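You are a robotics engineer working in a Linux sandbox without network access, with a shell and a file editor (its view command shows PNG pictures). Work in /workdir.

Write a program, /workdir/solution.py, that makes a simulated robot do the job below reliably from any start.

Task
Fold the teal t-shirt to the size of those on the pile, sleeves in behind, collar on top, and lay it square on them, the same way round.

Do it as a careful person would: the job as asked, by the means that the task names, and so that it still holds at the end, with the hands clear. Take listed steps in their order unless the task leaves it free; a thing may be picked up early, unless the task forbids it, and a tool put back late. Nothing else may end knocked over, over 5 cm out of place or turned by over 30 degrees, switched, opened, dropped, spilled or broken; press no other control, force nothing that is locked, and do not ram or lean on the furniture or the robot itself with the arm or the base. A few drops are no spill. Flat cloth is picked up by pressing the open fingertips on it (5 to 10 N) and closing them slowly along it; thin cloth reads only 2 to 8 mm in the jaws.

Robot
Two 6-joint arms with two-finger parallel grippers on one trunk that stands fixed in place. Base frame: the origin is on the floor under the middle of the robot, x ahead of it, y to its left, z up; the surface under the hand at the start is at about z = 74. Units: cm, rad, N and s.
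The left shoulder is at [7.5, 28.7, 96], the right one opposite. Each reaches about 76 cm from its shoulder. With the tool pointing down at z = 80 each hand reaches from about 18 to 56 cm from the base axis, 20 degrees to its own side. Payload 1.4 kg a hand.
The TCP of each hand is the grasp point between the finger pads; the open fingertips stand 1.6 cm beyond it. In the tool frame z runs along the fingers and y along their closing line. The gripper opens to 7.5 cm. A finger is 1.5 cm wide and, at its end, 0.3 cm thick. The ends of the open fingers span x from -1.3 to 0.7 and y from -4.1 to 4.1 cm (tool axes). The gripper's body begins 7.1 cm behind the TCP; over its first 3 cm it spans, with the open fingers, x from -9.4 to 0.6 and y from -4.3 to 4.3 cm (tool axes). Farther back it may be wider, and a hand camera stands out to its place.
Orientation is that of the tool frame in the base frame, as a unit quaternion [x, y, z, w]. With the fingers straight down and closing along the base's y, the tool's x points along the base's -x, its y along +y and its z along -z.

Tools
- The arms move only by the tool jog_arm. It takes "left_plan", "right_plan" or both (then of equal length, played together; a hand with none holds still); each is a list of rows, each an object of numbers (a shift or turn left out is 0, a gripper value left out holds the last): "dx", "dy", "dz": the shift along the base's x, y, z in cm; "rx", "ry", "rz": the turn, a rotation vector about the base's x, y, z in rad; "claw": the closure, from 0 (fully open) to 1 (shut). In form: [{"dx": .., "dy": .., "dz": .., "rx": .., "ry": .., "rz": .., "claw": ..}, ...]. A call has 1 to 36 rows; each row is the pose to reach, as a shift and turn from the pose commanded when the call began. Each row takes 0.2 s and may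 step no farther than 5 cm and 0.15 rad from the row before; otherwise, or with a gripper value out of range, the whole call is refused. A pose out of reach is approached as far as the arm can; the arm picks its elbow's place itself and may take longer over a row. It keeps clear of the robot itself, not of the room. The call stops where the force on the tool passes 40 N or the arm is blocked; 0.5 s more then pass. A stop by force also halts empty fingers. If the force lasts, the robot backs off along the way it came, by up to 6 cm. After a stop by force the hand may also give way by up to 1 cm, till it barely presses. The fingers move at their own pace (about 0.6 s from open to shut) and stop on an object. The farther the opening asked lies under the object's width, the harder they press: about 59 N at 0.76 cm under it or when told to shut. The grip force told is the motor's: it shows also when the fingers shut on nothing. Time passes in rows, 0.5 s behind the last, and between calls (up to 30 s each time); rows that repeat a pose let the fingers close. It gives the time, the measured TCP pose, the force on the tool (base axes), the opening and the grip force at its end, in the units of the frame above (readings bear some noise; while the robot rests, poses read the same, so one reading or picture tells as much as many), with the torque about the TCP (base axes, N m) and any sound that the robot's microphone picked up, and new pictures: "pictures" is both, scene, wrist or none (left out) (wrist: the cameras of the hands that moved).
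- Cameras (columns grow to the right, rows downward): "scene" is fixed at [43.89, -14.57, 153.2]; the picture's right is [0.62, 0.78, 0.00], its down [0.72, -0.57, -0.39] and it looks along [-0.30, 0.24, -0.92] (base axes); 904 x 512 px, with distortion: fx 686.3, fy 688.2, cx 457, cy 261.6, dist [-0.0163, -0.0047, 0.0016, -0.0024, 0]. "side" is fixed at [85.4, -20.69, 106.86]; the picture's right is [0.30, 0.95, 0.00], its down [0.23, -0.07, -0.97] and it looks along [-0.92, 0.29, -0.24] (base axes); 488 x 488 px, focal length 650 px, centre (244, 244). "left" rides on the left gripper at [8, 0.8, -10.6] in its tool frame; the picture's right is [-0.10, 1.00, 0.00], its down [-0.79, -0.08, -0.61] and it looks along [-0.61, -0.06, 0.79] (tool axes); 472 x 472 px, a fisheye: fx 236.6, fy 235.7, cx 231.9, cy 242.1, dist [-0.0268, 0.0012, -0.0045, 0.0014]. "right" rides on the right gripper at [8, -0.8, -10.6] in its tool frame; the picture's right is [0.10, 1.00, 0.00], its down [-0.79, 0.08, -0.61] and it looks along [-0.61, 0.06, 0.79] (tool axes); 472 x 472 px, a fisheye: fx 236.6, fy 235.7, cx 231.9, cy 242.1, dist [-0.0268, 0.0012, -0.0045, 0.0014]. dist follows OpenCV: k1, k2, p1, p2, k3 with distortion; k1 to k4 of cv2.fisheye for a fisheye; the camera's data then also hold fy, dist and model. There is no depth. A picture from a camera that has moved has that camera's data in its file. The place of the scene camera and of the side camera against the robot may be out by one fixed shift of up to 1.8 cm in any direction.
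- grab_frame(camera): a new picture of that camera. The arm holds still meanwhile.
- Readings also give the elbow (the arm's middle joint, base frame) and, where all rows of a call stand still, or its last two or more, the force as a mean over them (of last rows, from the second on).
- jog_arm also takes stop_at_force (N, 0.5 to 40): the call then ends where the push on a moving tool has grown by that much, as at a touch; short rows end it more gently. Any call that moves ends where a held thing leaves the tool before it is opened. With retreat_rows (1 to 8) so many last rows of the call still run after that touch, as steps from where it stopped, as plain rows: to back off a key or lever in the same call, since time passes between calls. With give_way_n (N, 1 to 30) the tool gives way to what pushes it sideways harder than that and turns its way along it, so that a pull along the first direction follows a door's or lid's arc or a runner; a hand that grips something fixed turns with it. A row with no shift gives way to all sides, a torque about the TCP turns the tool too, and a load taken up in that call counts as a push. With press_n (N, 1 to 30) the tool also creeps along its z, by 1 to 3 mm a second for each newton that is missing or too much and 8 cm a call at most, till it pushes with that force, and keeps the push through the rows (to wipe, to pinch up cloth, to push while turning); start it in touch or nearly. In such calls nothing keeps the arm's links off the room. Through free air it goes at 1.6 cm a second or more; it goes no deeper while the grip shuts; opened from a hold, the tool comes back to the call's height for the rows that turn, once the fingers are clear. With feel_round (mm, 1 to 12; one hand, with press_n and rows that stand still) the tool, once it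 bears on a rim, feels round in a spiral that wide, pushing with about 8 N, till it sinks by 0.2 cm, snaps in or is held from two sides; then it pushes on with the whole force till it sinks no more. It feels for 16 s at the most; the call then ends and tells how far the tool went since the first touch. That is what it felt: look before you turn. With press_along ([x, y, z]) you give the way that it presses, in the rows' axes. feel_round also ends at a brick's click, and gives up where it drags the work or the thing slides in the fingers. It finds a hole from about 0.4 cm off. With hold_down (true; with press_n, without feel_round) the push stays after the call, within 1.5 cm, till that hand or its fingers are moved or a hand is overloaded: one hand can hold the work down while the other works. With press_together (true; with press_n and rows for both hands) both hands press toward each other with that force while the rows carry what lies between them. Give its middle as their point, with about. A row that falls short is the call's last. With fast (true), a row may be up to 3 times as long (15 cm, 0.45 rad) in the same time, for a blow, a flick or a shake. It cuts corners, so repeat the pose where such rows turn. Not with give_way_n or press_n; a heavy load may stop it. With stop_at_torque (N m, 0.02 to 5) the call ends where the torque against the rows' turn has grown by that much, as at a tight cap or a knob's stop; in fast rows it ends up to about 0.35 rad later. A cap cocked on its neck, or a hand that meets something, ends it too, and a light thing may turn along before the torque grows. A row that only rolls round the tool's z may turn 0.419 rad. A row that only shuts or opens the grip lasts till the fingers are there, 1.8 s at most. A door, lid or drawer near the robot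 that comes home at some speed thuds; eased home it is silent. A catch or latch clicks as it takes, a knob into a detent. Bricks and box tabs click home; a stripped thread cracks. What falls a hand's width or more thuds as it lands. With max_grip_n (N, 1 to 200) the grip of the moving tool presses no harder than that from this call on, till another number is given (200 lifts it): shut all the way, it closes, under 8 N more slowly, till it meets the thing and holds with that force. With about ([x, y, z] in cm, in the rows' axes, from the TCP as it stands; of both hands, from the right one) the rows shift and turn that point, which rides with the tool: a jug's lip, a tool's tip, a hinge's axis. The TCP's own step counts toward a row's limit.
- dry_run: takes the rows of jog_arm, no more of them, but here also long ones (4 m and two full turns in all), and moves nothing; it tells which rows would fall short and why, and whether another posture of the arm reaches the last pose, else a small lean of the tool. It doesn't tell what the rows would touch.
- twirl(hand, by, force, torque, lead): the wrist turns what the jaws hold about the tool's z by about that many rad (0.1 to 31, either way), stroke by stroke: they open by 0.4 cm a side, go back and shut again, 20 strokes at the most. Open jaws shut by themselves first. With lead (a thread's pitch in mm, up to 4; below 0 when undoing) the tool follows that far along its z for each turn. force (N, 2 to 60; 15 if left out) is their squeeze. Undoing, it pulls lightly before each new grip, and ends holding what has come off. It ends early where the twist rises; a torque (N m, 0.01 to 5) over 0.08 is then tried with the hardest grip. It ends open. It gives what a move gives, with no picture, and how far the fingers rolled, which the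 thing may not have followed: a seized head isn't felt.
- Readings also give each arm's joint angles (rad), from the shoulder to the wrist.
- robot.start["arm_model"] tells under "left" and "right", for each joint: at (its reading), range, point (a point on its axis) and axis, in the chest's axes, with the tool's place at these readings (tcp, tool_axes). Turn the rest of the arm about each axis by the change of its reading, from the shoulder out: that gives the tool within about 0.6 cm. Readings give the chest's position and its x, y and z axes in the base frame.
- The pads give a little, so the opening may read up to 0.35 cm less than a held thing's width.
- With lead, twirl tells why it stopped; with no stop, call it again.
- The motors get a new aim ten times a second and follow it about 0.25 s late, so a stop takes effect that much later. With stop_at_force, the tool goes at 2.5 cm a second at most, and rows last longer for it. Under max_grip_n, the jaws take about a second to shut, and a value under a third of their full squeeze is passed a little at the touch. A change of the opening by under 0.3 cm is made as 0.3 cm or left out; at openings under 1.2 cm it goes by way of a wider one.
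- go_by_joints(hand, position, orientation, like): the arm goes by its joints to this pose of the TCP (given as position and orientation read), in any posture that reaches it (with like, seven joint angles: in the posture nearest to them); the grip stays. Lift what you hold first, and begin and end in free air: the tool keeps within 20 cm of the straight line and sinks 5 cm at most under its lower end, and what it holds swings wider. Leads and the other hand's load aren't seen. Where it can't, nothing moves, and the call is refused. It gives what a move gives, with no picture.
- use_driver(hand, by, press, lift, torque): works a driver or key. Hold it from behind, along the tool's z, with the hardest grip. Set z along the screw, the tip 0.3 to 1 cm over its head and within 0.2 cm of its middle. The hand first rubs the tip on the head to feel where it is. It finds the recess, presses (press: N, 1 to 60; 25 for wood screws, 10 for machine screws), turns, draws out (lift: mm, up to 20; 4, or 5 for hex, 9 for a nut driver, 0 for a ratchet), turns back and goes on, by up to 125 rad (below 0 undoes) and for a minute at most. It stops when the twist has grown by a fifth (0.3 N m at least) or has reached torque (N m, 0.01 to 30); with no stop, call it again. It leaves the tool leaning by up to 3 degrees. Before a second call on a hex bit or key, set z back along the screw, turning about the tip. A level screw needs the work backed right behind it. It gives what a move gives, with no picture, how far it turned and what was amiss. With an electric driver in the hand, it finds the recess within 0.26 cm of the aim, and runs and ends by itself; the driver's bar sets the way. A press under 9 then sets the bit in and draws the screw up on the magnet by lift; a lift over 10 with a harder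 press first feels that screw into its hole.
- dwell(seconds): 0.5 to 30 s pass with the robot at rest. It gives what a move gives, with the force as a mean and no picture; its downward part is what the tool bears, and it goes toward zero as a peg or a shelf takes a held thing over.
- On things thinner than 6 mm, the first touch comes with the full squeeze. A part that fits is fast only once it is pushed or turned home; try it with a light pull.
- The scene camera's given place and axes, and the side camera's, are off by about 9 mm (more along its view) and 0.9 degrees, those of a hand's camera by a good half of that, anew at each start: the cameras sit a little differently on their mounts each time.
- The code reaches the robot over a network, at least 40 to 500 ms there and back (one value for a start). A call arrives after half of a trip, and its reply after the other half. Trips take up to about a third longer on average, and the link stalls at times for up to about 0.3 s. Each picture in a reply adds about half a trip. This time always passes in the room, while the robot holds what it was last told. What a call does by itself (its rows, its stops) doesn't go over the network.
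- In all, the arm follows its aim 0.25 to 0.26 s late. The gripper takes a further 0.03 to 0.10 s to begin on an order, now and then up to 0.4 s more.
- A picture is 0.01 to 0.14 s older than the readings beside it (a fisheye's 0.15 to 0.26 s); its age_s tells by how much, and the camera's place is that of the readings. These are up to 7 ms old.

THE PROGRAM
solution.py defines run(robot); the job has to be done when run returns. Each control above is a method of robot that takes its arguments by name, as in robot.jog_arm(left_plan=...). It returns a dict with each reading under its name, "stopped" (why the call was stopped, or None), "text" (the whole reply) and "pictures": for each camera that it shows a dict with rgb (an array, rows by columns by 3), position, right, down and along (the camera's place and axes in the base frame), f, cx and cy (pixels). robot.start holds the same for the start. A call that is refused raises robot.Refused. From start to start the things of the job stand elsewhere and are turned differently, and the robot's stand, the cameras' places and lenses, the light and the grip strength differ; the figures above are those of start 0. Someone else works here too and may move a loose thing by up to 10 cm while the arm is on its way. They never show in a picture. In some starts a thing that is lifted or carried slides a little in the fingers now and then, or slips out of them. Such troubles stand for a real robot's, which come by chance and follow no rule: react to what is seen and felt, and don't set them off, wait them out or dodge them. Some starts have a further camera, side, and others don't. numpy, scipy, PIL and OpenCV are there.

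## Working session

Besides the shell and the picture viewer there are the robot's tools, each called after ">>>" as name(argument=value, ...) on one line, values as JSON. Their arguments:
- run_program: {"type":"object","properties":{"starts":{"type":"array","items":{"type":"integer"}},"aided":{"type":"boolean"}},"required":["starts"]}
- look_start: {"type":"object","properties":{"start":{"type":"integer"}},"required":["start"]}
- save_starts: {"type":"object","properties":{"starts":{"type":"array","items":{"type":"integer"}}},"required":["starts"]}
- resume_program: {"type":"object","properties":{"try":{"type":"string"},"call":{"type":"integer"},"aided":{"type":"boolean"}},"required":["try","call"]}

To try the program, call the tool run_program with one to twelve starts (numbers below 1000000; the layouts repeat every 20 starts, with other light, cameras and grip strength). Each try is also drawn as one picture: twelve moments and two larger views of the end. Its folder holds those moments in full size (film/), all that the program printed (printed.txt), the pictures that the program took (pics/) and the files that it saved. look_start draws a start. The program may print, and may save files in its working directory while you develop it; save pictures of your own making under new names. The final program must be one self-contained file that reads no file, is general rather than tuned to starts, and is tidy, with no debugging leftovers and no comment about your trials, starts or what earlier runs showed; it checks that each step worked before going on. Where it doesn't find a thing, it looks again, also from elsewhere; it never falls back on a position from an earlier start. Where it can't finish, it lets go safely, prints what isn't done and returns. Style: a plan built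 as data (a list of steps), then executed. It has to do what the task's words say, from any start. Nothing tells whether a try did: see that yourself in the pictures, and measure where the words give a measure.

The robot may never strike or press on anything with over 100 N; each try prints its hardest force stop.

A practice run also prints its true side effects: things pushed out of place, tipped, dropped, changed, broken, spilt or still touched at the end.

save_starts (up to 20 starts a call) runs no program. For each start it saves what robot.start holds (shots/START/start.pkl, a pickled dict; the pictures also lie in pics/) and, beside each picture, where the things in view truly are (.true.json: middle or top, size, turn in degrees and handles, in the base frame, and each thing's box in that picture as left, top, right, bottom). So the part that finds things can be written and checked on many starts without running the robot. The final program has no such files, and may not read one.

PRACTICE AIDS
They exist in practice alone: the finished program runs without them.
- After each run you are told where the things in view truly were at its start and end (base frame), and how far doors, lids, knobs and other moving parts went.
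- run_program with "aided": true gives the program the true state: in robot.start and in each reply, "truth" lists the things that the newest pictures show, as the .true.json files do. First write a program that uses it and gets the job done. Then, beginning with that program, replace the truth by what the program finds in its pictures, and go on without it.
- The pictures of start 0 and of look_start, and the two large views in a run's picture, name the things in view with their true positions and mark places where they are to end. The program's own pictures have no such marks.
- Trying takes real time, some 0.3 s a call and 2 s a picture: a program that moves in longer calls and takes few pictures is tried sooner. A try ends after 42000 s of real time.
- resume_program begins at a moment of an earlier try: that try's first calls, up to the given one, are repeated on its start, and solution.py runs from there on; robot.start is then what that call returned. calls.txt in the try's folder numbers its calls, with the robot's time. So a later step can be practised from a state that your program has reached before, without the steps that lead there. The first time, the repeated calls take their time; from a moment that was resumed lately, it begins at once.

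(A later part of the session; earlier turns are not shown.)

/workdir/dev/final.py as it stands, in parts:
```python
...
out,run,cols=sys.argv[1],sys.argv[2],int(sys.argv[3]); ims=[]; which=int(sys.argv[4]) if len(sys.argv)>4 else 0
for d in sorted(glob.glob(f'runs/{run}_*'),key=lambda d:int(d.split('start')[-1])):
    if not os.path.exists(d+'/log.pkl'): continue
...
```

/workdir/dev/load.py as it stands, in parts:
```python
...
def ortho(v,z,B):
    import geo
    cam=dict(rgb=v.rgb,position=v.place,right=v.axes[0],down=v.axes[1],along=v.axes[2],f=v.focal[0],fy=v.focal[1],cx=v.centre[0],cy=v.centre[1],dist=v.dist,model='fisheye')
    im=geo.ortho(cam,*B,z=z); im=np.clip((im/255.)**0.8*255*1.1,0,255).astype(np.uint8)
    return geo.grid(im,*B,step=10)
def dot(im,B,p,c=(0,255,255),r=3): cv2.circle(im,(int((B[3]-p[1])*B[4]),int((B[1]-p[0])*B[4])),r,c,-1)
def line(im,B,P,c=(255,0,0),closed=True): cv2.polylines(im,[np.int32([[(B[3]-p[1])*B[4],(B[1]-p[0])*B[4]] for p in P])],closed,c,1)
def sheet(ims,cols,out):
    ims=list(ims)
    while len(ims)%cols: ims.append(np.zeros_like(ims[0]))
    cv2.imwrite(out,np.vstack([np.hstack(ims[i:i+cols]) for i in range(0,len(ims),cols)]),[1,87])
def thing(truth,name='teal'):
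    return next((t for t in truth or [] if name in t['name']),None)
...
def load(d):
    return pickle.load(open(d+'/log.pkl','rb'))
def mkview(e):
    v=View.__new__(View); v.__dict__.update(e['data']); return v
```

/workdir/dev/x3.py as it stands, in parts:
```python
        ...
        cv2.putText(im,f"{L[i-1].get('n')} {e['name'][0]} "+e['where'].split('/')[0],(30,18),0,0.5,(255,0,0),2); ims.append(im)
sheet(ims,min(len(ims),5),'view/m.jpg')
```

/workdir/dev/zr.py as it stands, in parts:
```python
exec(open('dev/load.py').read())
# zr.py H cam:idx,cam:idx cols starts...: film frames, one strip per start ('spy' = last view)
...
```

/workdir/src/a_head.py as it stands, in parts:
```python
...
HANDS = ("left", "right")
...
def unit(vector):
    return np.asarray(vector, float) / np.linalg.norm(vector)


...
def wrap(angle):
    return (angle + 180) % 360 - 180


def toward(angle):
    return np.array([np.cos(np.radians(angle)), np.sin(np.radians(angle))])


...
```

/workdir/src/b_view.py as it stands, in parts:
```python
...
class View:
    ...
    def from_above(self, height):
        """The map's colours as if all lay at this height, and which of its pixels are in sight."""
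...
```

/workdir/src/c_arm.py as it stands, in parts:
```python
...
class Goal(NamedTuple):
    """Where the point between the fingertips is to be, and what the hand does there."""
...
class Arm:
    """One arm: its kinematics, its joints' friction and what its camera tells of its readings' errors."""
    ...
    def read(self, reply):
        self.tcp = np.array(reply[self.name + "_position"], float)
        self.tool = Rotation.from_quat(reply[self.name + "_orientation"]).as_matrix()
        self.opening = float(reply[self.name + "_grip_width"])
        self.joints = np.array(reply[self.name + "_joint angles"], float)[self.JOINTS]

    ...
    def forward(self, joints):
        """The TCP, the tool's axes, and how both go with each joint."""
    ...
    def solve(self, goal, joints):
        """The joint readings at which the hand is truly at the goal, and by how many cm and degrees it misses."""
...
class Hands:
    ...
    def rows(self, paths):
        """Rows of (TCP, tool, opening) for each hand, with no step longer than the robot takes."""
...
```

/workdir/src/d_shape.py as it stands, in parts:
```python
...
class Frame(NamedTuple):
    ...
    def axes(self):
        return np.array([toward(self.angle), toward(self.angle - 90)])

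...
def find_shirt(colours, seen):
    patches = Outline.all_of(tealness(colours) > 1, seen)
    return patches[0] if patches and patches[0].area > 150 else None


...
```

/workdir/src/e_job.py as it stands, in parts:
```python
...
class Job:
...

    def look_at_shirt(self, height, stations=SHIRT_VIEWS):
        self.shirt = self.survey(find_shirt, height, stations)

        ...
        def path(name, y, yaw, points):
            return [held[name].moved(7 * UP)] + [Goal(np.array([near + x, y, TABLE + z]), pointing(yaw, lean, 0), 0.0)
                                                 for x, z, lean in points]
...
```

View /workdir/view/s.jpg

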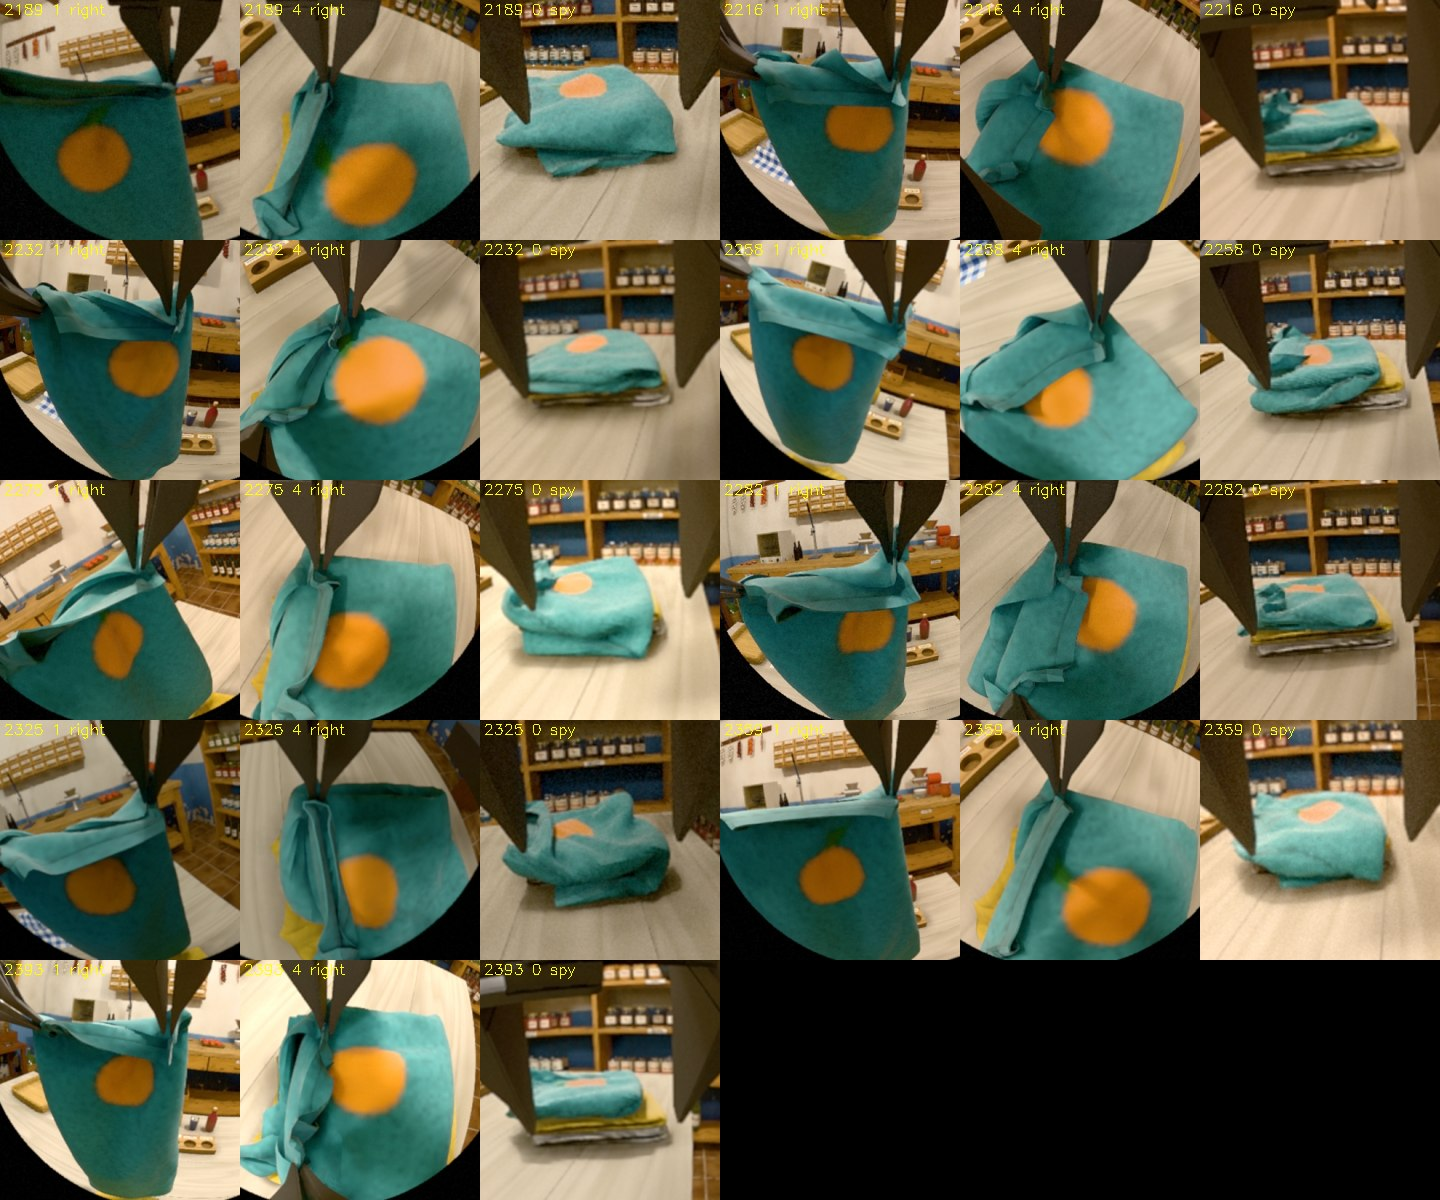

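```bash
cd /workdir; cat > dev/zp.py <<'E'
exec(open('dev/load.py').read())
# zp.py run step cols B: survey map before a step's pinch, with planned fingers (red) and those read after the descent (blue) and closing (yellow), slip added
run,step,cols=sys.argv[1],sys.argv[2],int(sys.argv[3]); a=list(map(float,sys.argv[4].split(','))); B=a[:5]; ims=[]
for d in sorted(glob.glob(f'runs/{run}_*'),key=lambda d:int(d.split('start')[-1])):
    if not os.path.exists(d+'/log.pkl'): continue
    L=load(d); I=[i for i,e in enumerate(L) if e.get('tag')=='slip' and step in e['where']]
    if not I: continue
    v=[e for e in L[:I[0]] if e['kind']=='view' and 'look_at_shirt' in e['where']][-1]; im=ortho(mkview(v),a[5],B)
    J=[e for e in L[I[0]:] if e['kind']=='jog_arm' and 'pinch' in e['where'] and step in e['where']]
    M=[e for e in L[I[0]:] if e.get('tag')=='miss' and 'pinch' in e['where'] and step in e['where']]; txt=d.split('start')[-1]
    for i in I[:2]:
        e=L[i]; g=Goal(*e['goal']); n=e['name']
        for k in (-1,1): dot(im,B,g.tip+k*g.tool[:,1]*g.opening/2,(0,0,255))
        if len(M)>1:
            for k in (-1,1): dot(im,B,g.tip+M[-2][n]+k*g.tool[:,1]*g.opening/2,(255,0,0),2)
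            dot(im,B,g.tip+M[-1][n],(0,255,255))
            txt+=f" | {n[0]} slip {e['slip']} d{e['doubt']:.2f} z {M[-2][n][2]:.1f} {M[-1][n][2]:.1f} w {J[-1]['reply'][n+'_grip_width']}"
    print(txt,len(J)); cv2.putText(im,d.split('start')[-1],(30,18),0,0.6,(255,0,0),2); ims.append(im)
sheet(ims,cols,'view/m.jpg')
E
python dev/zp.py 018 z_fold 6 20,52,-21,-2,13,74.8; grep -h chosen runs/018_*/log.txt | grep "\[\[\[" | cut -c24-
```

```text
2164 | l slip [1.1 2.7 0. ] d0.00 z 1.4 1.5 w 0.3 | r slip [0.  0.1 0.3] d0.00 z 0.2 0.2 w 0.35 2
2189 | l slip [-1.2 -0.9  0.3] d0.00 z 0.1 0.1 w 0.37 | r slip [-0.   0.3 -0. ] d0.00 z 0.1 0.0 w 0.33 2
2216 | l slip [-0.2  2.4 -0.2] d0.00 z 0.9 0.9 w 0.62 | r slip [-0.3  0.6  0.2] d0.00 z 0.0 0.1 w 0.67 2
2232 | l slip [ 0.1  1.2 -0. ] d0.00 z 0.7 0.8 w 0.28 | r slip [0.  0.4 0.3] d0.00 z 0.3 0.3 w 0.62 2
2258 | l slip [ 0.   1.  -0.1] d0.00 z 0.7 0.8 w 0.65 | r slip [0.5 0.1 0.6] d0.00 z 0.2 0.1 w 0.48 2
2275 | l slip [-1.6 -1.1  0.3] d0.00 z 0.2 0.2 w 0.39 | r slip [ 0.   0.3 -0. ] d0.00 z 0.1 0.3 w 0.55 2
2282 | l slip [-0.  1.  0.] d0.00 z 0.7 0.7 w 0.29 | r slip [-0.   0.2  0.5] d0.02 z 0.1 0.1 w 0.65 2
2314 | l slip [ 1.2  2.2 -0.3] d0.00 z 1.2 1.2 w 0.42 | r slip [-1.  -0.2  2.1] d0.09 z 0.2 0.3 w 0.68 2
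2325 | l slip [-0.7 -1.5  0.5] d0.00 z 0.2 0.2 w 0.54 | r slip [-0.  -0.1  0.1] d0.00 z 0.3 0.3 w 0.32 2
2359 | l slip [-0.2  0.3 -0. ] d0.00 z 0.5 0.5 w 0.24 | r slip [0.3 0.3 0.1] d0.00 z 0.0 0.1 w 0.28 2
2363 | l slip [0.9 4.  0.1] d0.00 z 1.0 1.0 w 0.31 | r slip [0.3 0.4 0.2] d0.00 z 0.1 0.1 w 0.58 2
2393 | l slip [0.9 1.3 0.1] d0.00 z 0.6 0.6 w 0.6 | r slip [0.7 0.5 0.6] d0.00 z 0.2 0.2 w 0.84 2
[[-55, 18, -55], [25, 40, 30, 0]], [[45], [0, 30, 0, 0]]]}
[[-55, 18, -55], [25, 40, 30, 0]], [[45], [0, 30, 0, 0]]]}
[[-75, 22, -75], [25, 40, 30, 0]], [[55], [0, 30, 0, 0]]]}
[[-55, 18, -55], [25, 40, 30, 0]], [[55], [0, 30, 0, 0]]]}
[[-55, 18, -55], [55, 65, 55, 50]], [[75], [0, 30, 0, 0]]]}
[[-55, 18, -55], [40, 55, 45, 45]], [[45], [0, 30, 0, 0]]]}
[[-55, 18, -55], [25, 40, 30, 0]], [[45], [0, 30, 0, 0]]]}
[[-55, 18, -55], [25, 40, 30, 0]], [[45], [0, 30, 0, 0]]]}
[[-55, 18, -55], [25, 40, 30, 0]], [[45], [0, 30, 0, 0]]]}
[[-55, 18, -55], [25, 40, 30, 0]], [[45], [0, 30, 0, 0]]]}
[[-55, 18, -55], [25, 40, 30, 0]], [[45], [0, 30, 0, 0]]]}
[[-55, 18, -55], [55, 65, 55, 50]], [[75], [0, 30, 0, 0]]]}
```

View /workdir/view/m.jpg

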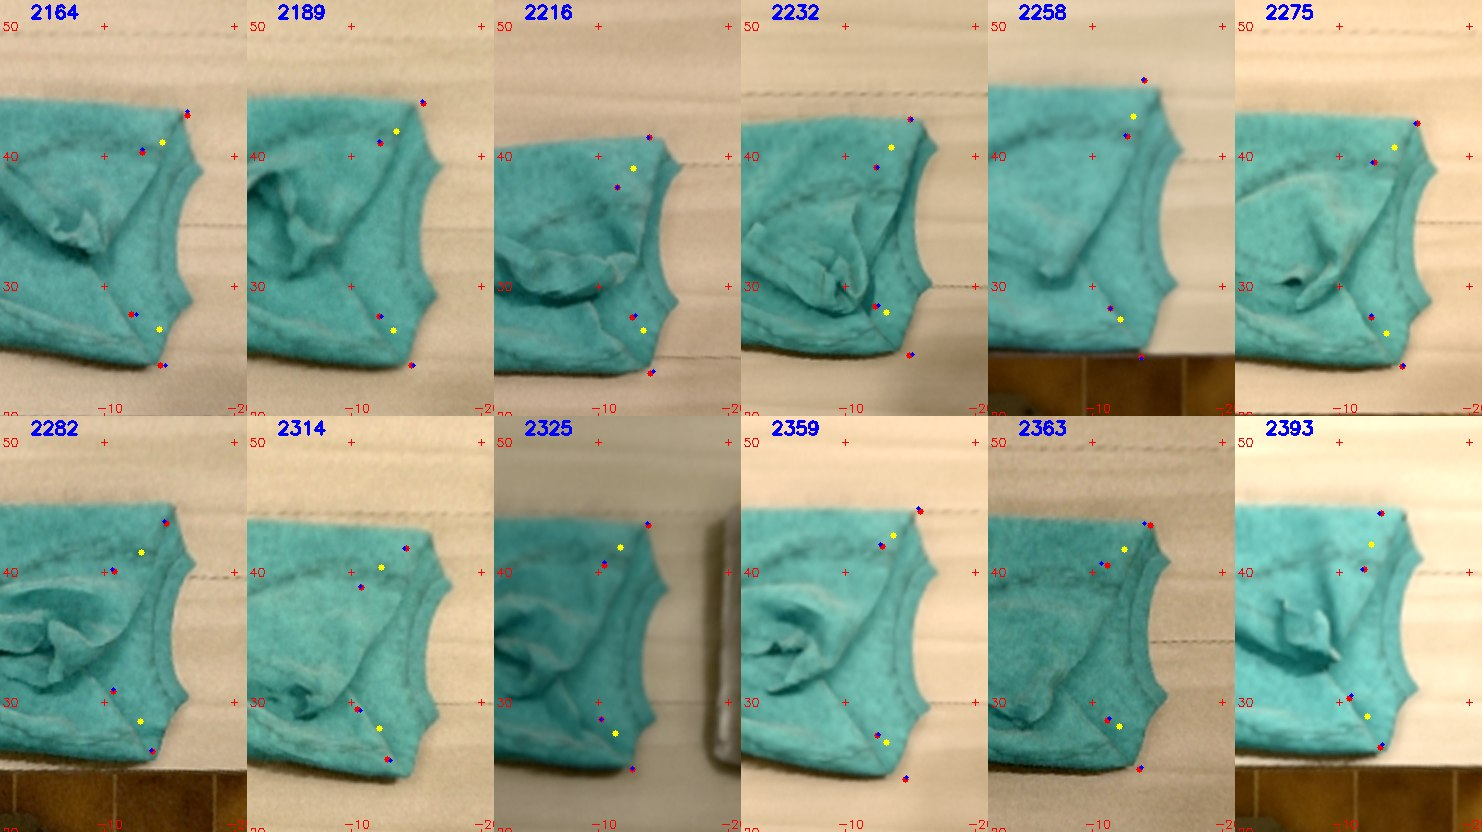

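```bash
cd /workdir; cat > dev/zq.py <<'E'
exec(open('dev/load.py').read())
ims=[]
for d in sys.argv[1:]:
    L=load('runs/018_start'+d); I=[i for i,e in enumerate(L) if e.get('tag')=='slip' and 'z_fold' in e['where']]
    e=L[I[0]-1]; v=mkview(e); B=[16,50,-30,4,11]; im=ortho(v,74.8,B)
    s=mkview([e for e in L[:I[0]] if e['kind']=='view' and 'look_at_shirt' in e['where']][-1]); o=find_shirt(*s.from_above(74.8)); line(im,B,o.points)
    t=[thing(x['reply'].get('truth')) for x in L[:I[0]] if 'reply' in x and thing(x['reply'].get('truth'))][-1]; dot(im,B,t['neck']); dot(im,B,v.tcp+1.6*v.tool[:,2],(0,0,255)); dot(im,B,v.place,(255,0,255))
    ims+=[im,cv2.resize(np.uint8((v.rgb[...,::-1]/255.)**0.8*255),im.shape[1::-1])]
    print(d,[np.degrees(e['errors']).round(1).tolist() for e in L if e['kind']=='view' and e['name']=='left'])
    print('   slips',[(e['name'][0],e['slip'].round(1).tolist()) for e in L if e.get('tag')=='slip'])
sheet(ims,4,'view/m.jpg')
E
python dev/zq.py 2164 2363 2216 2325
```

```text
2164 [[0.1, 3.8, 0.1, -3.9, -0.1, 0.1], [0.1, 3.8, -0.4, -3.8, -0.1, -0.1], [0.1, 3.7, -0.3, -3.7, -0.1, -0.1], [0.1, 3.7, -0.3, -3.7, -0.1, -0.1], [0.1, 3.8, -0.4, -3.8, -0.1, -0.1]]
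   slips [('l', [0.7, -0.2, 0.1]), ('r', [-0.1, 0.6, 0.1]), ('l', [0.6, -0.1, -0.2]), ('r', [-0.5, -1.2, 0.5]), ('l', [1.1, 2.7, 0.0]), ('r', [0.0, 0.1, 0.3])]
2363 [[0.0, 4.4, 1.4, -1.0, -0.2, 0.0], [0.0, 4.4, 1.5, -1.1, -0.2, 0.1], [0.0, 4.4, 1.6, -1.0, -0.1, 0.1], [0.0, 4.5, 1.7, -0.8, -0.1, 0.1], [0.0, 4.6, 1.6, -0.9, -0.2, 0.1]]
   slips [('l', [0.4, 2.6, 0.7]), ('r', [-0.3, 1.3, -0.1]), ('l', [0.8, 2.0, -0.0]), ('r', [-0.0, -0.5, -0.6]), ('l', [0.9, 4.0, 0.1]), ('r', [0.3, 0.4, 0.2])]
2216 [[0.0, 1.2, 0.5, -0.0, -0.1, 0.0], [0.0, 1.6, -0.1, 0.2, -0.0, -0.3], [0.0, 1.7, 0.1, 0.3, 0.1, -0.3], [-0.0, 1.8, -0.0, 0.4, 0.1, -0.4], [-0.0, 2.0, -0.0, 0.3, 0.0, -0.3], [-0.1, 2.1, -0.1, 0.2, -0.0, -0.2]]
   slips [('l', [-0.3, 1.5, 0.4]), ('r', [0.1, 0.4, -0.2]), ('l', [-0.3, 1.3, -0.0]), ('r', [-0.0, -0.4, -0.1]), ('l', [-0.2, 2.4, -0.2]), ('r', [-0.3, 0.6, 0.2])]
2325 [[0.0, -3.2, -1.0, -1.5, 0.1, -0.1], [0.0, -3.4, -1.0, -1.6, 0.1, -0.1], [0.0, -3.3, -0.8, -1.4, 0.2, -0.1], [0.0, -3.3, -0.9, -1.2, 0.2, -0.1], [-0.0, -3.1, -0.7, -1.4, 0.1, -0.3], [-0.1, -3.1, -0.6, -1.5, 0.0, -0.3]]
   slips [('l', [0.7, -2.2, 0.3]), ('r', [0.2, -0.3, -0.0]), ('l', [1.3, -1.4, 0.1]), ('r', [0.1, -1.8, 0.8]), ('l', [-0.7, -1.5, 0.5]), ('r', [-0.0, -0.1, 0.1])]
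```

View /workdir/view/m.jpg

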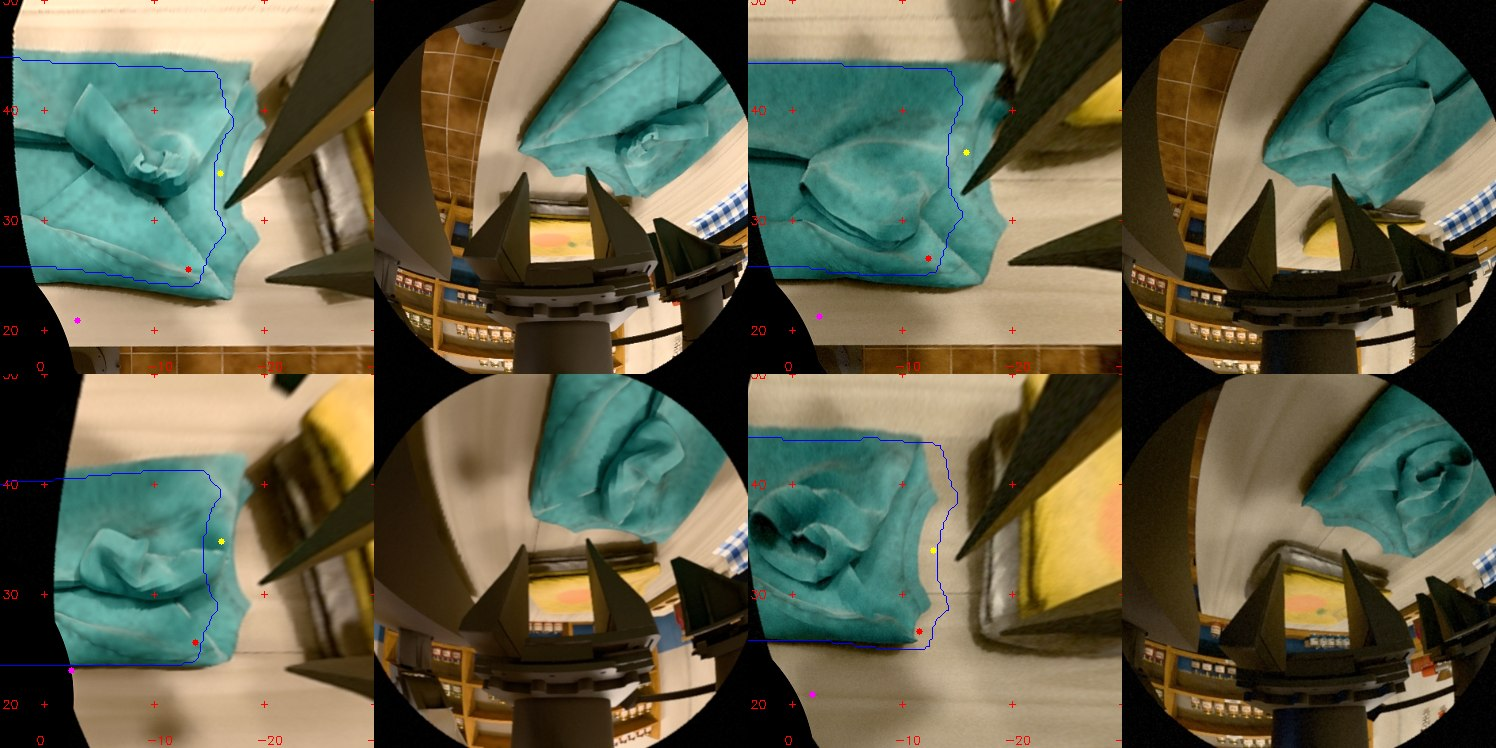

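```bash
cd /workdir; cat > dev/fit3.py <<'E'
exec(open('dev/load.py').read())
start=pickle.load(open('shots/4/start.pkl','rb')); arms={h:Arm(h,start) for h in HANDS}; rows=[]; piles=[]
for d in sorted(glob.glob('runs/01[0-9]_*')+glob.glob('runs/02*')):
    if not os.path.exists(d+'/log.pkl'): continue
    try: L=load(d)
    except Exception: continue
    if not L or 'kind' not in L[0]: continue
    err={h:([e['errors'] for e in L if e['kind']=='view' and e['name']==h] or [None])[-1] for h in HANDS}
    last=None; sv=None; vw={}; y=None
    for i,e in enumerate(L):
        if e['kind']=='jog_arm': last=e['reply']
        y=thing(e.get('reply',{}).get('truth'),'yellow t') or y
        if e['kind']=='view' and last is not None:
            q=np.array(last[e['name']+'_joint angles'])[Arm.JOINTS]; vw[e['name']]=(q,e['data']['place'])
            if 'look_at_shirt' in e['where']: sv=(q,e['data']['place'])
        if e.get('tag')=='pile' and y and 'right' in vw:
            piles.append(dict(d=d,q=vw['right'][0],place=vw['right'][1],e=err['right'],seen=np.array(e['pile'][0]),angle=e['pile'][1],size=e['size'],true=np.array(y['centre'][:2]),yaw=y['yaw']+90))
        if e.get('tag')=='slip' and e['doubt']<0.2 and sv is not None:
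            n=e['name']; g=Goal(*e['goal']); J=[x for x in L[i:] if x['kind']=='jog_arm'][:1]; S=[x for x in L[i:] if x.get('tag')=='sunk'][:1]
            if not J or not S: continue
            rows.append(dict(d=d,step=e['where'].split('/')[0],name=n,q=vw[n][0],qs=sv[0],ps=sv[1],slip=e['slip'],tip=g.tip,e=err[n],er=err['right'],qc=np.array(J[0]['reply'][n+'_joint angles'])[Arm.JOINTS],z=g.tip[2]-0.2-S[0]['sunk'][n]))
pickle.dump((rows,piles),open('/tmp/fit3.pkl','wb')); print(len(rows),len(piles))
import collections
G=collections.defaultdict(list)
for r in rows: G[r['step'],r['name']].append(r)
np.set_printoptions(precision=2)
for k,R in G.items():
    X=np.array([[1,*np.degrees(r['e'][1:4]),*np.degrees(r['er'][1:3])*(k[1]=='left')] for r in R]); Y=np.array([[*r['slip'][:2],r['z']-74] for r in R])
    c=np.linalg.solve(X.T@X+0.01*np.eye(6),X.T@Y); print(k,len(R),'tip',np.mean([r['tip'] for r in R],0)[:2],'sd',Y.std(0),'res',(Y-X@c).std(0)); print('   x',c[:,0],'y',c[:,1],'z',c[:,2])
X=np.array([[1,*np.degrees(r['e'][1:4])] for r in piles]); Y=np.array([[*(r['true']-r['seen']),wrap(r['yaw']-r['angle'])] for r in piles]); c=np.linalg.lstsq(X,Y,rcond=None)[0]; print('pile',Y.std(0),(Y-X@c).std(0),c.T)
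E
python dev/fit3.py
```

```text
287 161
('lay_out', 'left') 48 tip [43.3  15.11] sd [0.39 1.14 0.19] res [0.3  0.26 0.16]
   x [ 0.3   0.06 -0.03 -0.08 -0.06 -0.06] y [-0.43  0.21 -0.05  0.08  0.41 -0.02] z [ 0.29  0.02  0.02 -0.02 -0.03 -0.13]
('lay_out', 'right') 48 tip [ 32.38 -19.9 ] sd [0.28 0.46 0.13] res [0.2  0.3  0.09]
   x [ 0.11 -0.09 -0.19 -0.    0.    0.  ] y [ 0.56  0.1   0.05 -0.12  0.    0.  ] z [ 0.15  0.   -0.11  0.02  0.    0.  ]
('fold_far_side', 'left') 48 tip [50.48 21.93] sd [0.41 1.05 0.1 ] res [0.31 0.23 0.05]
   x [ 0.48  0.03 -0.04 -0.11 -0.04 -0.18] y [-0.3   0.11 -0.04  0.05  0.42 -0.05] z [ 0.12  0.02 -0.07 -0.   -0.01 -0.  ]
('fold_far_side', 'right') 48 tip [57.65 -7.46] sd [0.38 0.59 0.32] res [0.28 0.48 0.13]
   x [-0.06 -0.03 -0.26 -0.08  0.    0.  ] y [-0.7   0.15  0.1  -0.01  0.    0.  ] z [0.43 0.13 0.01 0.01 0.   0.  ]
('fold_in_half', 'left') 25 tip [42.42 22.91] sd [0.46 1.02 0.15] res [0.38 0.29 0.12]
   x [-0.14  0.06  0.03 -0.03 -0.06  0.01] y [-0.21  0.1  -0.1   0.05  0.4  -0.09] z [ 0.31 -0.03  0.05 -0.03 -0.02 -0.06]
('fold_in_half', 'right') 26 tip [27.72 23.85] sd [0.45 0.78 0.53] res [0.28 0.48 0.21]
   x [ 0.38  0.09  0.01 -0.11  0.    0.  ] y [-0.86 -0.17  0.25  0.02  0.    0.  ] z [ 1.03  0.18  0.01 -0.04  0.    0.  ]
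('lay_on_pile', 'right') 5 tip [34.79  2.3 ] sd [0.15 0.09 0.12] res [0.12 0.06 0.05]
   x [ 0.11  0.02  0.1  -0.    0.    0.  ] y [-0.14  0.02  0.02 -0.02  0.    0.  ] z [ 0.46 -0.02  0.05  0.    0.    0.  ]
('turn_over', 'left') 5 tip [26.44  6.6 ] sd [0.17 0.43 0.28] res [0. 0. 0.]
   x [-0.07 -0.06  0.02 -0.01  0.05  0.23] y [ 0.03  0.09 -0.06 -0.1   0.18  0.31] z [ 0.24  0.21  0.26 -0.05  0.13 -0.26]
('turn_over', 'right') 5 tip [42.69  5.79] sd [0.09 0.28 0.27] res [0.08 0.01 0.06]
   x [-0.01  0.02  0.05 -0.07  0.    0.  ] y [-0.65  0.11  0.06  0.46  0.    0.  ] z [ 0.76  0.23 -0.11  0.32  0.    0.  ]
('drag_onto_pile', 'right') 1 tip [ 34.11 -50.25] sd [0. 0. 0.] res [0. 0. 0.]
   x [ 0.15  0.1   0.17 -0.07  0.    0.  ] y [-0.07 -0.05 -0.09  0.03  0.    0.  ] z [ 1.59  1.09  1.85 -0.72  0.    0.  ]
('z_fold', 'left') 14 tip [ 26.47 -12.83] sd [0.85 1.63 0.39] res [0.16 0.25 0.09]
   x [-0.1   0.3  -0.04 -0.1  -0.07 -0.2 ] y [ 0.52  0.47 -0.19 -0.    0.32  0.08] z [ 0.69  0.13 -0.12 -0.02  0.01  0.03]
('z_fold', 'right') 14 tip [ 41.54 -13.43] sd [0.4  0.22 0.1 ] res [0.32 0.12 0.07]
   x [-0.09  0.01 -0.12 -0.12  0.    0.  ] y [ 0.15  0.09 -0.09 -0.    0.    0.  ] z [ 0.3  -0.03 -0.07  0.01  0.    0.  ]
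pile [5.16 2.51 1.1 ] [5.14 2.43 0.99] [[ 5.87 -0.04  0.1   0.24]
 [ 0.43 -0.02  0.7  -0.15]
 [-1.29  0.06 -0.47  0.1 ]]
```

```bash
cd /workdir; cat > dev/fit4.py <<'E'
exec(open('dev/load.py').read())
np.set_printoptions(precision=2)
start=pickle.load(open('shots/4/start.pkl','rb')); arms={h:Arm(h,start) for h in HANDS}; rows,piles=pickle.load(open('/tmp/fit3.pkl','rb'))
for h in HANDS:
    a=arms[h]; print(h,'zero',a.zero,'\npoints',a.points.tolist(),'\naxes',a.axes.round(2).tolist(),'tcp',a.home[0])
piles=[p for p in piles if np.linalg.norm(p['true']-p['seen'])<5]; print(len(piles))
def err(par,h,q,e):
    """true minus read position of the TCP"""
    M=par[:6*4].reshape(6,4); c=par[24:27]; s=np.array([1,1,1,1.0])
    tcp,tool,Jp,Jw=arms[h].forward(q); out=np.r_[unit((tcp-arms[h].points[0])[:2]),0]
    return Jp@(M@e[:4])+c[0]*out+np.array([0,0,c[1]+c[2]*(np.linalg.norm((tcp-arms[h].points[0])[:2])-45)/10])
def seen_err(par,q,place,e,p,z=75):
    d=err(par,'right',q,e); return d[:2]+(p[:2]-place[:2])/(place[2]-z)*d[2]   # true minus mapped
def res(par):
    R=[]
    for r in rows:
        if r['step'] not in('lay_out','fold_far_side','fold_in_half','z_fold','turn_over'): continue
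        R+=list(err(par,r['name'],r['q'],r['e'])[:2]-seen_err(par,r['qs'],r['ps'],r['er'],r['tip'])-r['slip'][:2])
        R.append(1.5*(r['z']+err(par,r['name'],r['qc'],r['e'])[2]-74.2))
    n=len(R)
    for p in piles: R+=list(seen_err(par,p['q'],p['place'],p['e'],p['true'],77)+par[27]*toward(p['yaw'])+par[28]*toward(p['yaw']+90)-(p['true']-p['seen']))
    res.n=n; return np.r_[R,0.05*par]
r0=res(np.zeros(29)); n=res.n; print('before',r0[:n].reshape(-1,3).std(0),r0[n:-29].reshape(-1,2).std(0))
Jm=np.array([res(np.eye(29)[i])-r0 for i in range(29)]).T
f=least_squares(lambda p:r0+Jm@p,np.zeros(29),loss='soft_l1',f_scale=0.4); r=f.fun
print('after',r[:n].reshape(-1,3).std(0),r[n:-29].reshape(-1,2).std(0)); print(f.x[:24].reshape(6,4),f.x[24:])
print('errors sd',np.degrees(np.std([x['e'] for x in rows],0)))
E
python dev/fit4.py
```

```text
left zero [0.77 0.29 1.56 1.27 1.58 0.76] 
points [[6.021999999999999, 30.0076, 91.92], [7.45144, 28.607028000000003, 96.01], [12.879332, 23.334856, 121.30000000000001], [30.942308, 5.767627999999999, 120.18], [33.841184, 2.9564679999999997, 112.83000000000001], [31.052276, 5.687584, 109.26]] 
axes [[0.0, 0.0, -1.0], [0.7, 0.72, 0.0], [0.7, 0.72, 0.0], [0.7, 0.72, 0.0], [0.72, -0.7, 0.01], [-0.01, 0.0, 1.0]] tcp [26.8   5.69 96.11]
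right zero [0.24 0.18 1.51 1.43 1.56 0.23] 
points [[5.998, -29.9924, 91.92], [7.938192, -29.513175999999998, 96.01], [12.608656, -28.355044, 121.97], [36.94105999999999, -22.354776, 124.82000000000001], [40.841444, -21.396335999999998, 117.46000000000001], [37.031084, -22.294811999999997, 113.89]] 
axes [[0.0, 0.0, 1.0], [-0.24, 0.97, 0.0], [-0.24, 0.97, 0.0], [-0.24, 0.97, 0.0], [-0.97, -0.24, -0.01], [0.01, 0.01, -1.0]] tcp [ 32.71 -22.15 100.77]
78
before [0.47 1.03 0.61] [0.29 0.31]
after [0.44 0.66 0.36] [0.28 0.55]
[[  8.42  -0.24   0.13   0.17]
 [ -5.75   0.35   0.48  -0.21]
 [ 10.37  -0.6   -1.05   0.41]
 [-13.22   0.97   1.1   -0.44]
 [ 20.27  -0.14   0.13   0.58]
 [ -5.1   -1.45  -0.07   0.68]] [ 0.12 -0.09 -0.14  0.55  0.42]
errors sd [0.07 2.52 1.06 1.86 0.2  0.23]
```

```bash
cd /workdir; cat > dev/fit4.py <<'E'
exec(open('dev/load.py').read())
np.set_printoptions(precision=2)
start=pickle.load(open('shots/4/start.pkl','rb')); arms={h:Arm(h,start) for h in HANDS}; rows,piles=pickle.load(open('/tmp/fit3.pkl','rb'))
piles=[p for p in piles if np.linalg.norm(p['true']-p['seen'])<5]
rows=[r for r in rows if r['step'] in('lay_out','fold_far_side','fold_in_half','z_fold','turn_over')]
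N=30
def err(par,h,q,e):
    """true minus read position of the TCP"""
    tcp,tool,Jp,Jw=arms[h].forward(q); out=np.r_[unit((tcp-arms[h].points[0])[:2]),0]; m=np.array([1,1 if h=='right' else -1,1]); c=par[24:27]
    d=np.array([0,par[0]*e[1],par[1]*e[1],par[2]*e[1],par[3]*e[2],0])
    C=par[6:12].reshape(3,2)*30
    return Jp@d-m*(C@e[1:3])+c[0]*out+np.array([0,0,c[1]+c[2]*(np.linalg.norm((tcp-arms[h].points[0])[:2])-45)/10])+m*[par[12],par[13],0]+par[14]*np.cross([0,0,1],out)*m[1]
def seen_err(par,q,place,e,p,z=75):
    d=err(par,'right',q,e); return d[:2]+(p[:2]-place[:2])/(place[2]-z)*d[2]+par[29]*(p[:2]-place[:2])/(place[2]-z)
def res(par):
    R=[]
    for r in rows:
        R+=list(err(par,r['name'],r['q'],r['e'])[:2]-seen_err(par,r['qs'],r['ps'],r['er'],r['tip'])-r['slip'][:2])
        R.append(1.5*(r['z']+err(par,r['name'],r['qc'],r['e'])[2]-74.2))
    n=len(R)
    for p in piles: R+=list(seen_err(par,p['q'],p['place'],p['e'],p['true'],77)+par[27]*toward(p['yaw'])+par[28]*toward(p['yaw']+90)-(p['true']-p['seen']))
    res.n=n; return np.r_[R,0.05*par]
r0=res(np.zeros(N)); n=res.n; print('before',r0[:n].reshape(-1,3).std(0),r0[n:-N].reshape(-1,2).std(0))
Jm=np.array([res(np.eye(N)[i])-r0 for i in range(N)]).T
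for free in (list(range(N)),[2,3]+list(range(6,12))+[25,26,27,28,29]):
    f=least_squares(lambda p:r0+Jm[:,free]@p,np.zeros(len(free)),loss='soft_l1',f_scale=0.4); r=f.fun; x=np.zeros(N); x[free]=f.x
    print('after',r[:n].reshape(-1,3).std(0),r[n:-N].reshape(-1,2).std(0)); print('k',x[:4],'C',x[6:12].reshape(3,2).T*30,'const',x[12:15],x[24:])
    R=r[:n].reshape(-1,3)
    for k in sorted({(r['step'],r['name']) for r in rows}):
        I=[i for i,r in enumerate(rows) if (r['step'],r['name'])==k]; print('  ',k,R[I].mean(0),R[I].std(0))
a=arms['right']; print(a.forward(a.ahead)[2][:,3:5].T)
E
python dev/fit4.py
```

```text
before [0.47 1.03 0.61] [0.29 0.31]
after [0.41 0.58 0.38] [0.24 0.2 ]
k [-0.04 -0.06  1.12  1.03] C [[-24.35   0.21   4.48]
 [  6.07 -17.62  -1.04]] const [-0.3  -0.42  0.66] [-0.06 -0.08 -0.13  0.8  -0.1   0.2 ]
   ('fold_far_side', 'left') [-0.34 -0.03 -0.34] [0.38 0.25 0.07]
   ('fold_far_side', 'right') [ 0.11  0.91 -0.1 ] [0.34 0.54 0.13]
   ('fold_in_half', 'left') [ 0.22 -0.08  0.1 ] [0.45 0.27 0.16]
   ('fold_in_half', 'right') [-0.44  0.54  0.84] [0.33 0.7  0.31]
   ('lay_out', 'left') [-0.25  0.13 -0.07] [0.35 0.32 0.13]
   ('lay_out', 'right') [ 0.12 -0.36  0.02] [0.27 0.27 0.2 ]
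   ('turn_over', 'left') [-0.13  0.23  0.64] [0.33 0.23 0.26]
   ('turn_over', 'right') [-0.13  0.85  0.56] [0.11 0.28 0.31]
   ('z_fold', 'left') [-0.14 -0.28  0.49] [0.29 0.38 0.28]
   ('z_fold', 'right') [0.04 0.13 0.08] [0.39 0.15 0.09]
after [0.41 0.62 0.38] [0.23 0.21]
k [0.   0.   0.98 0.66] C [[-22.83  -0.03   1.98]
 [  3.76 -14.69  -1.67]] const [0. 0. 0.] [ 0.   -0.08 -0.13  0.58  0.15  0.1 ]
   ('fold_far_side', 'left') [-0.6   0.18 -0.35] [0.4  0.26 0.08]
   ('fold_far_side', 'right') [ 0.01  0.69 -0.1 ] [0.35 0.51 0.15]
   ('fold_in_half', 'left') [-0.07  0.13  0.1 ] [0.45 0.27 0.18]
   ('fold_in_half', 'right') [-0.34  0.8   0.83] [0.32 0.71 0.29]
   ('lay_out', 'left') [-0.39  0.29 -0.06] [0.37 0.33 0.15]
   ('lay_out', 'right') [-0.07 -0.59  0.02] [0.22 0.32 0.21]
   ('turn_over', 'left') [-0.12  0.14  0.65] [0.31 0.27 0.28]
   ('turn_over', 'right') [-0.11  0.82  0.53] [0.11 0.28 0.3 ]
   ('z_fold', 'left') [-0.05 -0.59  0.49] [0.31 0.42 0.25]
   ('z_fold', 'right') [-0.11 -0.11  0.07] [0.41 0.14 0.09]
[[-24.02  -0.     4.4 ]
 [  0.   -16.63  -0.  ]]
```

```bash
cd /workdir; cat > dev/fit5.py <<'E'
exec(open('dev/load.py').read())
np.set_printoptions(precision=2)
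start=pickle.load(open('shots/4/start.pkl','rb')); arms={h:Arm(h,start) for h in HANDS}; rows,piles=pickle.load(open('/tmp/fit3.pkl','rb'))
piles=[p for p in piles if np.linalg.norm(p['true']-p['seen'])<5]
rows=[r for r in rows if r['step'] in('lay_out','fold_far_side','fold_in_half','z_fold','turn_over')]
N=16; J0={h:arms[h].forward(arms[h].ahead)[2] for h in HANDS}
def err(par,h,q,e):
    a=arms[h]; tcp,tool,Jp,Jw=a.forward(q); r=np.linalg.norm((tcp-a.points[0])[:2]); out=np.r_[unit((tcp-a.points[0])[:2]),0]; m=np.array([1,1 if h=='right' else -1,1])
    lean=tool[:,2]@out
    return (Jp-J0[h])[:,3:]@e[1:4]+np.array([0,0,par[0]+par[1]*(r-40)/10+par[2]*lean+par[3]*((r-40)/10)**2])+out*(par[4]+par[5]*(r-40)/10+par[6]*lean)+m*[par[7],par[8],0]+par[9]*np.cross([0,0,1],out)*m[1]+par[10]*tool[:,0]+par[11]*tool[:,1]*m[1]
def seen_err(par,q,place,e,p,z=75):
    d=err(par,'right',q,e); return d[:2]+(p[:2]-place[:2])/(place[2]-z)*(d[2]+par[15])
def res(par):
    R=[]
    for r in rows:
        R+=list(err(par,r['name'],r['q'],r['e'])[:2]-seen_err(par,r['qs'],r['ps'],r['er'],r['tip'])-r['slip'][:2])
        R.append(r['z']+err(par,r['name'],r['qc'],r['e'])[2]-74.2)
    n=len(R)
    for p in piles: R+=list(seen_err(par,p['q'],p['place'],p['e'],p['true'],77)+par[13]*toward(p['yaw'])+par[14]*toward(p['yaw']+90)-(p['true']-p['seen']))
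    res.n=n; return np.r_[R,0.1*par]
r0=res(np.zeros(N)); n=res.n; print('before',r0[:n].reshape(-1,3).std(0),r0[n:-N].reshape(-1,2).std(0))
Jm=np.array([res(np.eye(N)[i])-r0 for i in range(N)]).T
for free in (list(range(N)),[0,2,13,14],[0,2,10,13,14],[0,2,4,6,10,13,14,15]):
    f=least_squares(lambda p:r0+Jm[:,free]@p,np.zeros(len(free)),loss='soft_l1',f_scale=0.4); r=f.fun; x=np.zeros(N); x[free]=f.x
    print('after',r[:n].reshape(-1,3).std(0),r[n:-N].reshape(-1,2).std(0),x)
    R=r[:n].reshape(-1,3)
    if len(free) in(4,N):
      for k in sorted({(r['step'],r['name']) for r in rows}):
        I=[i for i,r in enumerate(rows) if (r['step'],r['name'])==k]; print('  ',k,R[I].mean(0),R[I].std(0))
E
python dev/fit5.py
```

```text
before [0.41 0.66 0.32] [0.23 0.25]
after [0.41 0.53 0.25] [0.21 0.21] [ 0.1  -0.07 -0.21 -0.05  0.24  0.04 -0.81 -0.21  0.1   0.09  0.19 -0.24 -0.    0.82  0.19  0.55]
   ('fold_far_side', 'left') [-0.26 -0.02 -0.13] [0.36 0.25 0.15]
   ('fold_far_side', 'right') [-0.05  0.76 -0.21] [0.36 0.53 0.18]
   ('fold_in_half', 'left') [-0.03 -0.08  0.08] [0.47 0.25 0.14]
   ('fold_in_half', 'right') [-0.24  0.3   0.41] [0.31 0.76 0.2 ]
   ('lay_out', 'left') [-0.02  0.11  0.02] [0.36 0.27 0.15]
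   ('lay_out', 'right') [ 0.41 -0.27 -0.06] [0.23 0.27 0.12]
   ('turn_over', 'left') [-0.18  0.03  0.32] [0.57 0.36 0.17]
   ('turn_over', 'right') [-0.16  0.68  0.3 ] [0.14 0.26 0.21]
   ('z_fold', 'left') [ 0.12 -0.32  0.32] [0.37 0.39 0.21]
   ('z_fold', 'right') [0.05 0.05 0.1 ] [0.34 0.14 0.12]
after [0.41 0.65 0.27] [0.22 0.18] [ 0.15  0.   -0.54  0.    0.    0.    0.    0.    0.    0.    0.    0.    0.    0.7   0.15  0.  ]
   ('fold_far_side', 'left') [-0.45  0.36 -0.04] [0.35 0.24 0.17]
   ('fold_far_side', 'right') [0.22 0.68 0.05] [0.34 0.54 0.17]
   ('fold_in_half', 'left') [-0.04  0.23  0.13] [0.44 0.26 0.16]
   ('fold_in_half', 'right') [-0.32  0.87  0.67] [0.31 0.77 0.2 ]
   ('lay_out', 'left') [-0.28  0.45  0.08] [0.36 0.26 0.17]
   ('lay_out', 'right') [ 0.01 -0.66 -0.01] [0.26 0.3  0.15]
   ('turn_over', 'left') [-0.22  0.17  0.32] [0.39 0.23 0.19]
   ('turn_over', 'right') [0.   0.86 0.46] [0.11 0.29 0.2 ]
   ('z_fold', 'left') [-0.01 -0.63  0.41] [0.36 0.42 0.2 ]
   ('z_fold', 'right') [-0.02 -0.12  0.14] [0.34 0.14 0.13]
after [0.41 0.66 0.26] [0.22 0.18] [ 0.15  0.   -0.7   0.    0.    0.    0.    0.    0.    0.   -0.06  0.    0.    0.66  0.15  0.  ]
after [0.42 0.55 0.25] [0.21 0.2 ] [ 0.09  0.   -0.8   0.    0.39  0.   -1.34  0.    0.    0.    0.06  0.    0.    0.58  0.18  0.42]
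```

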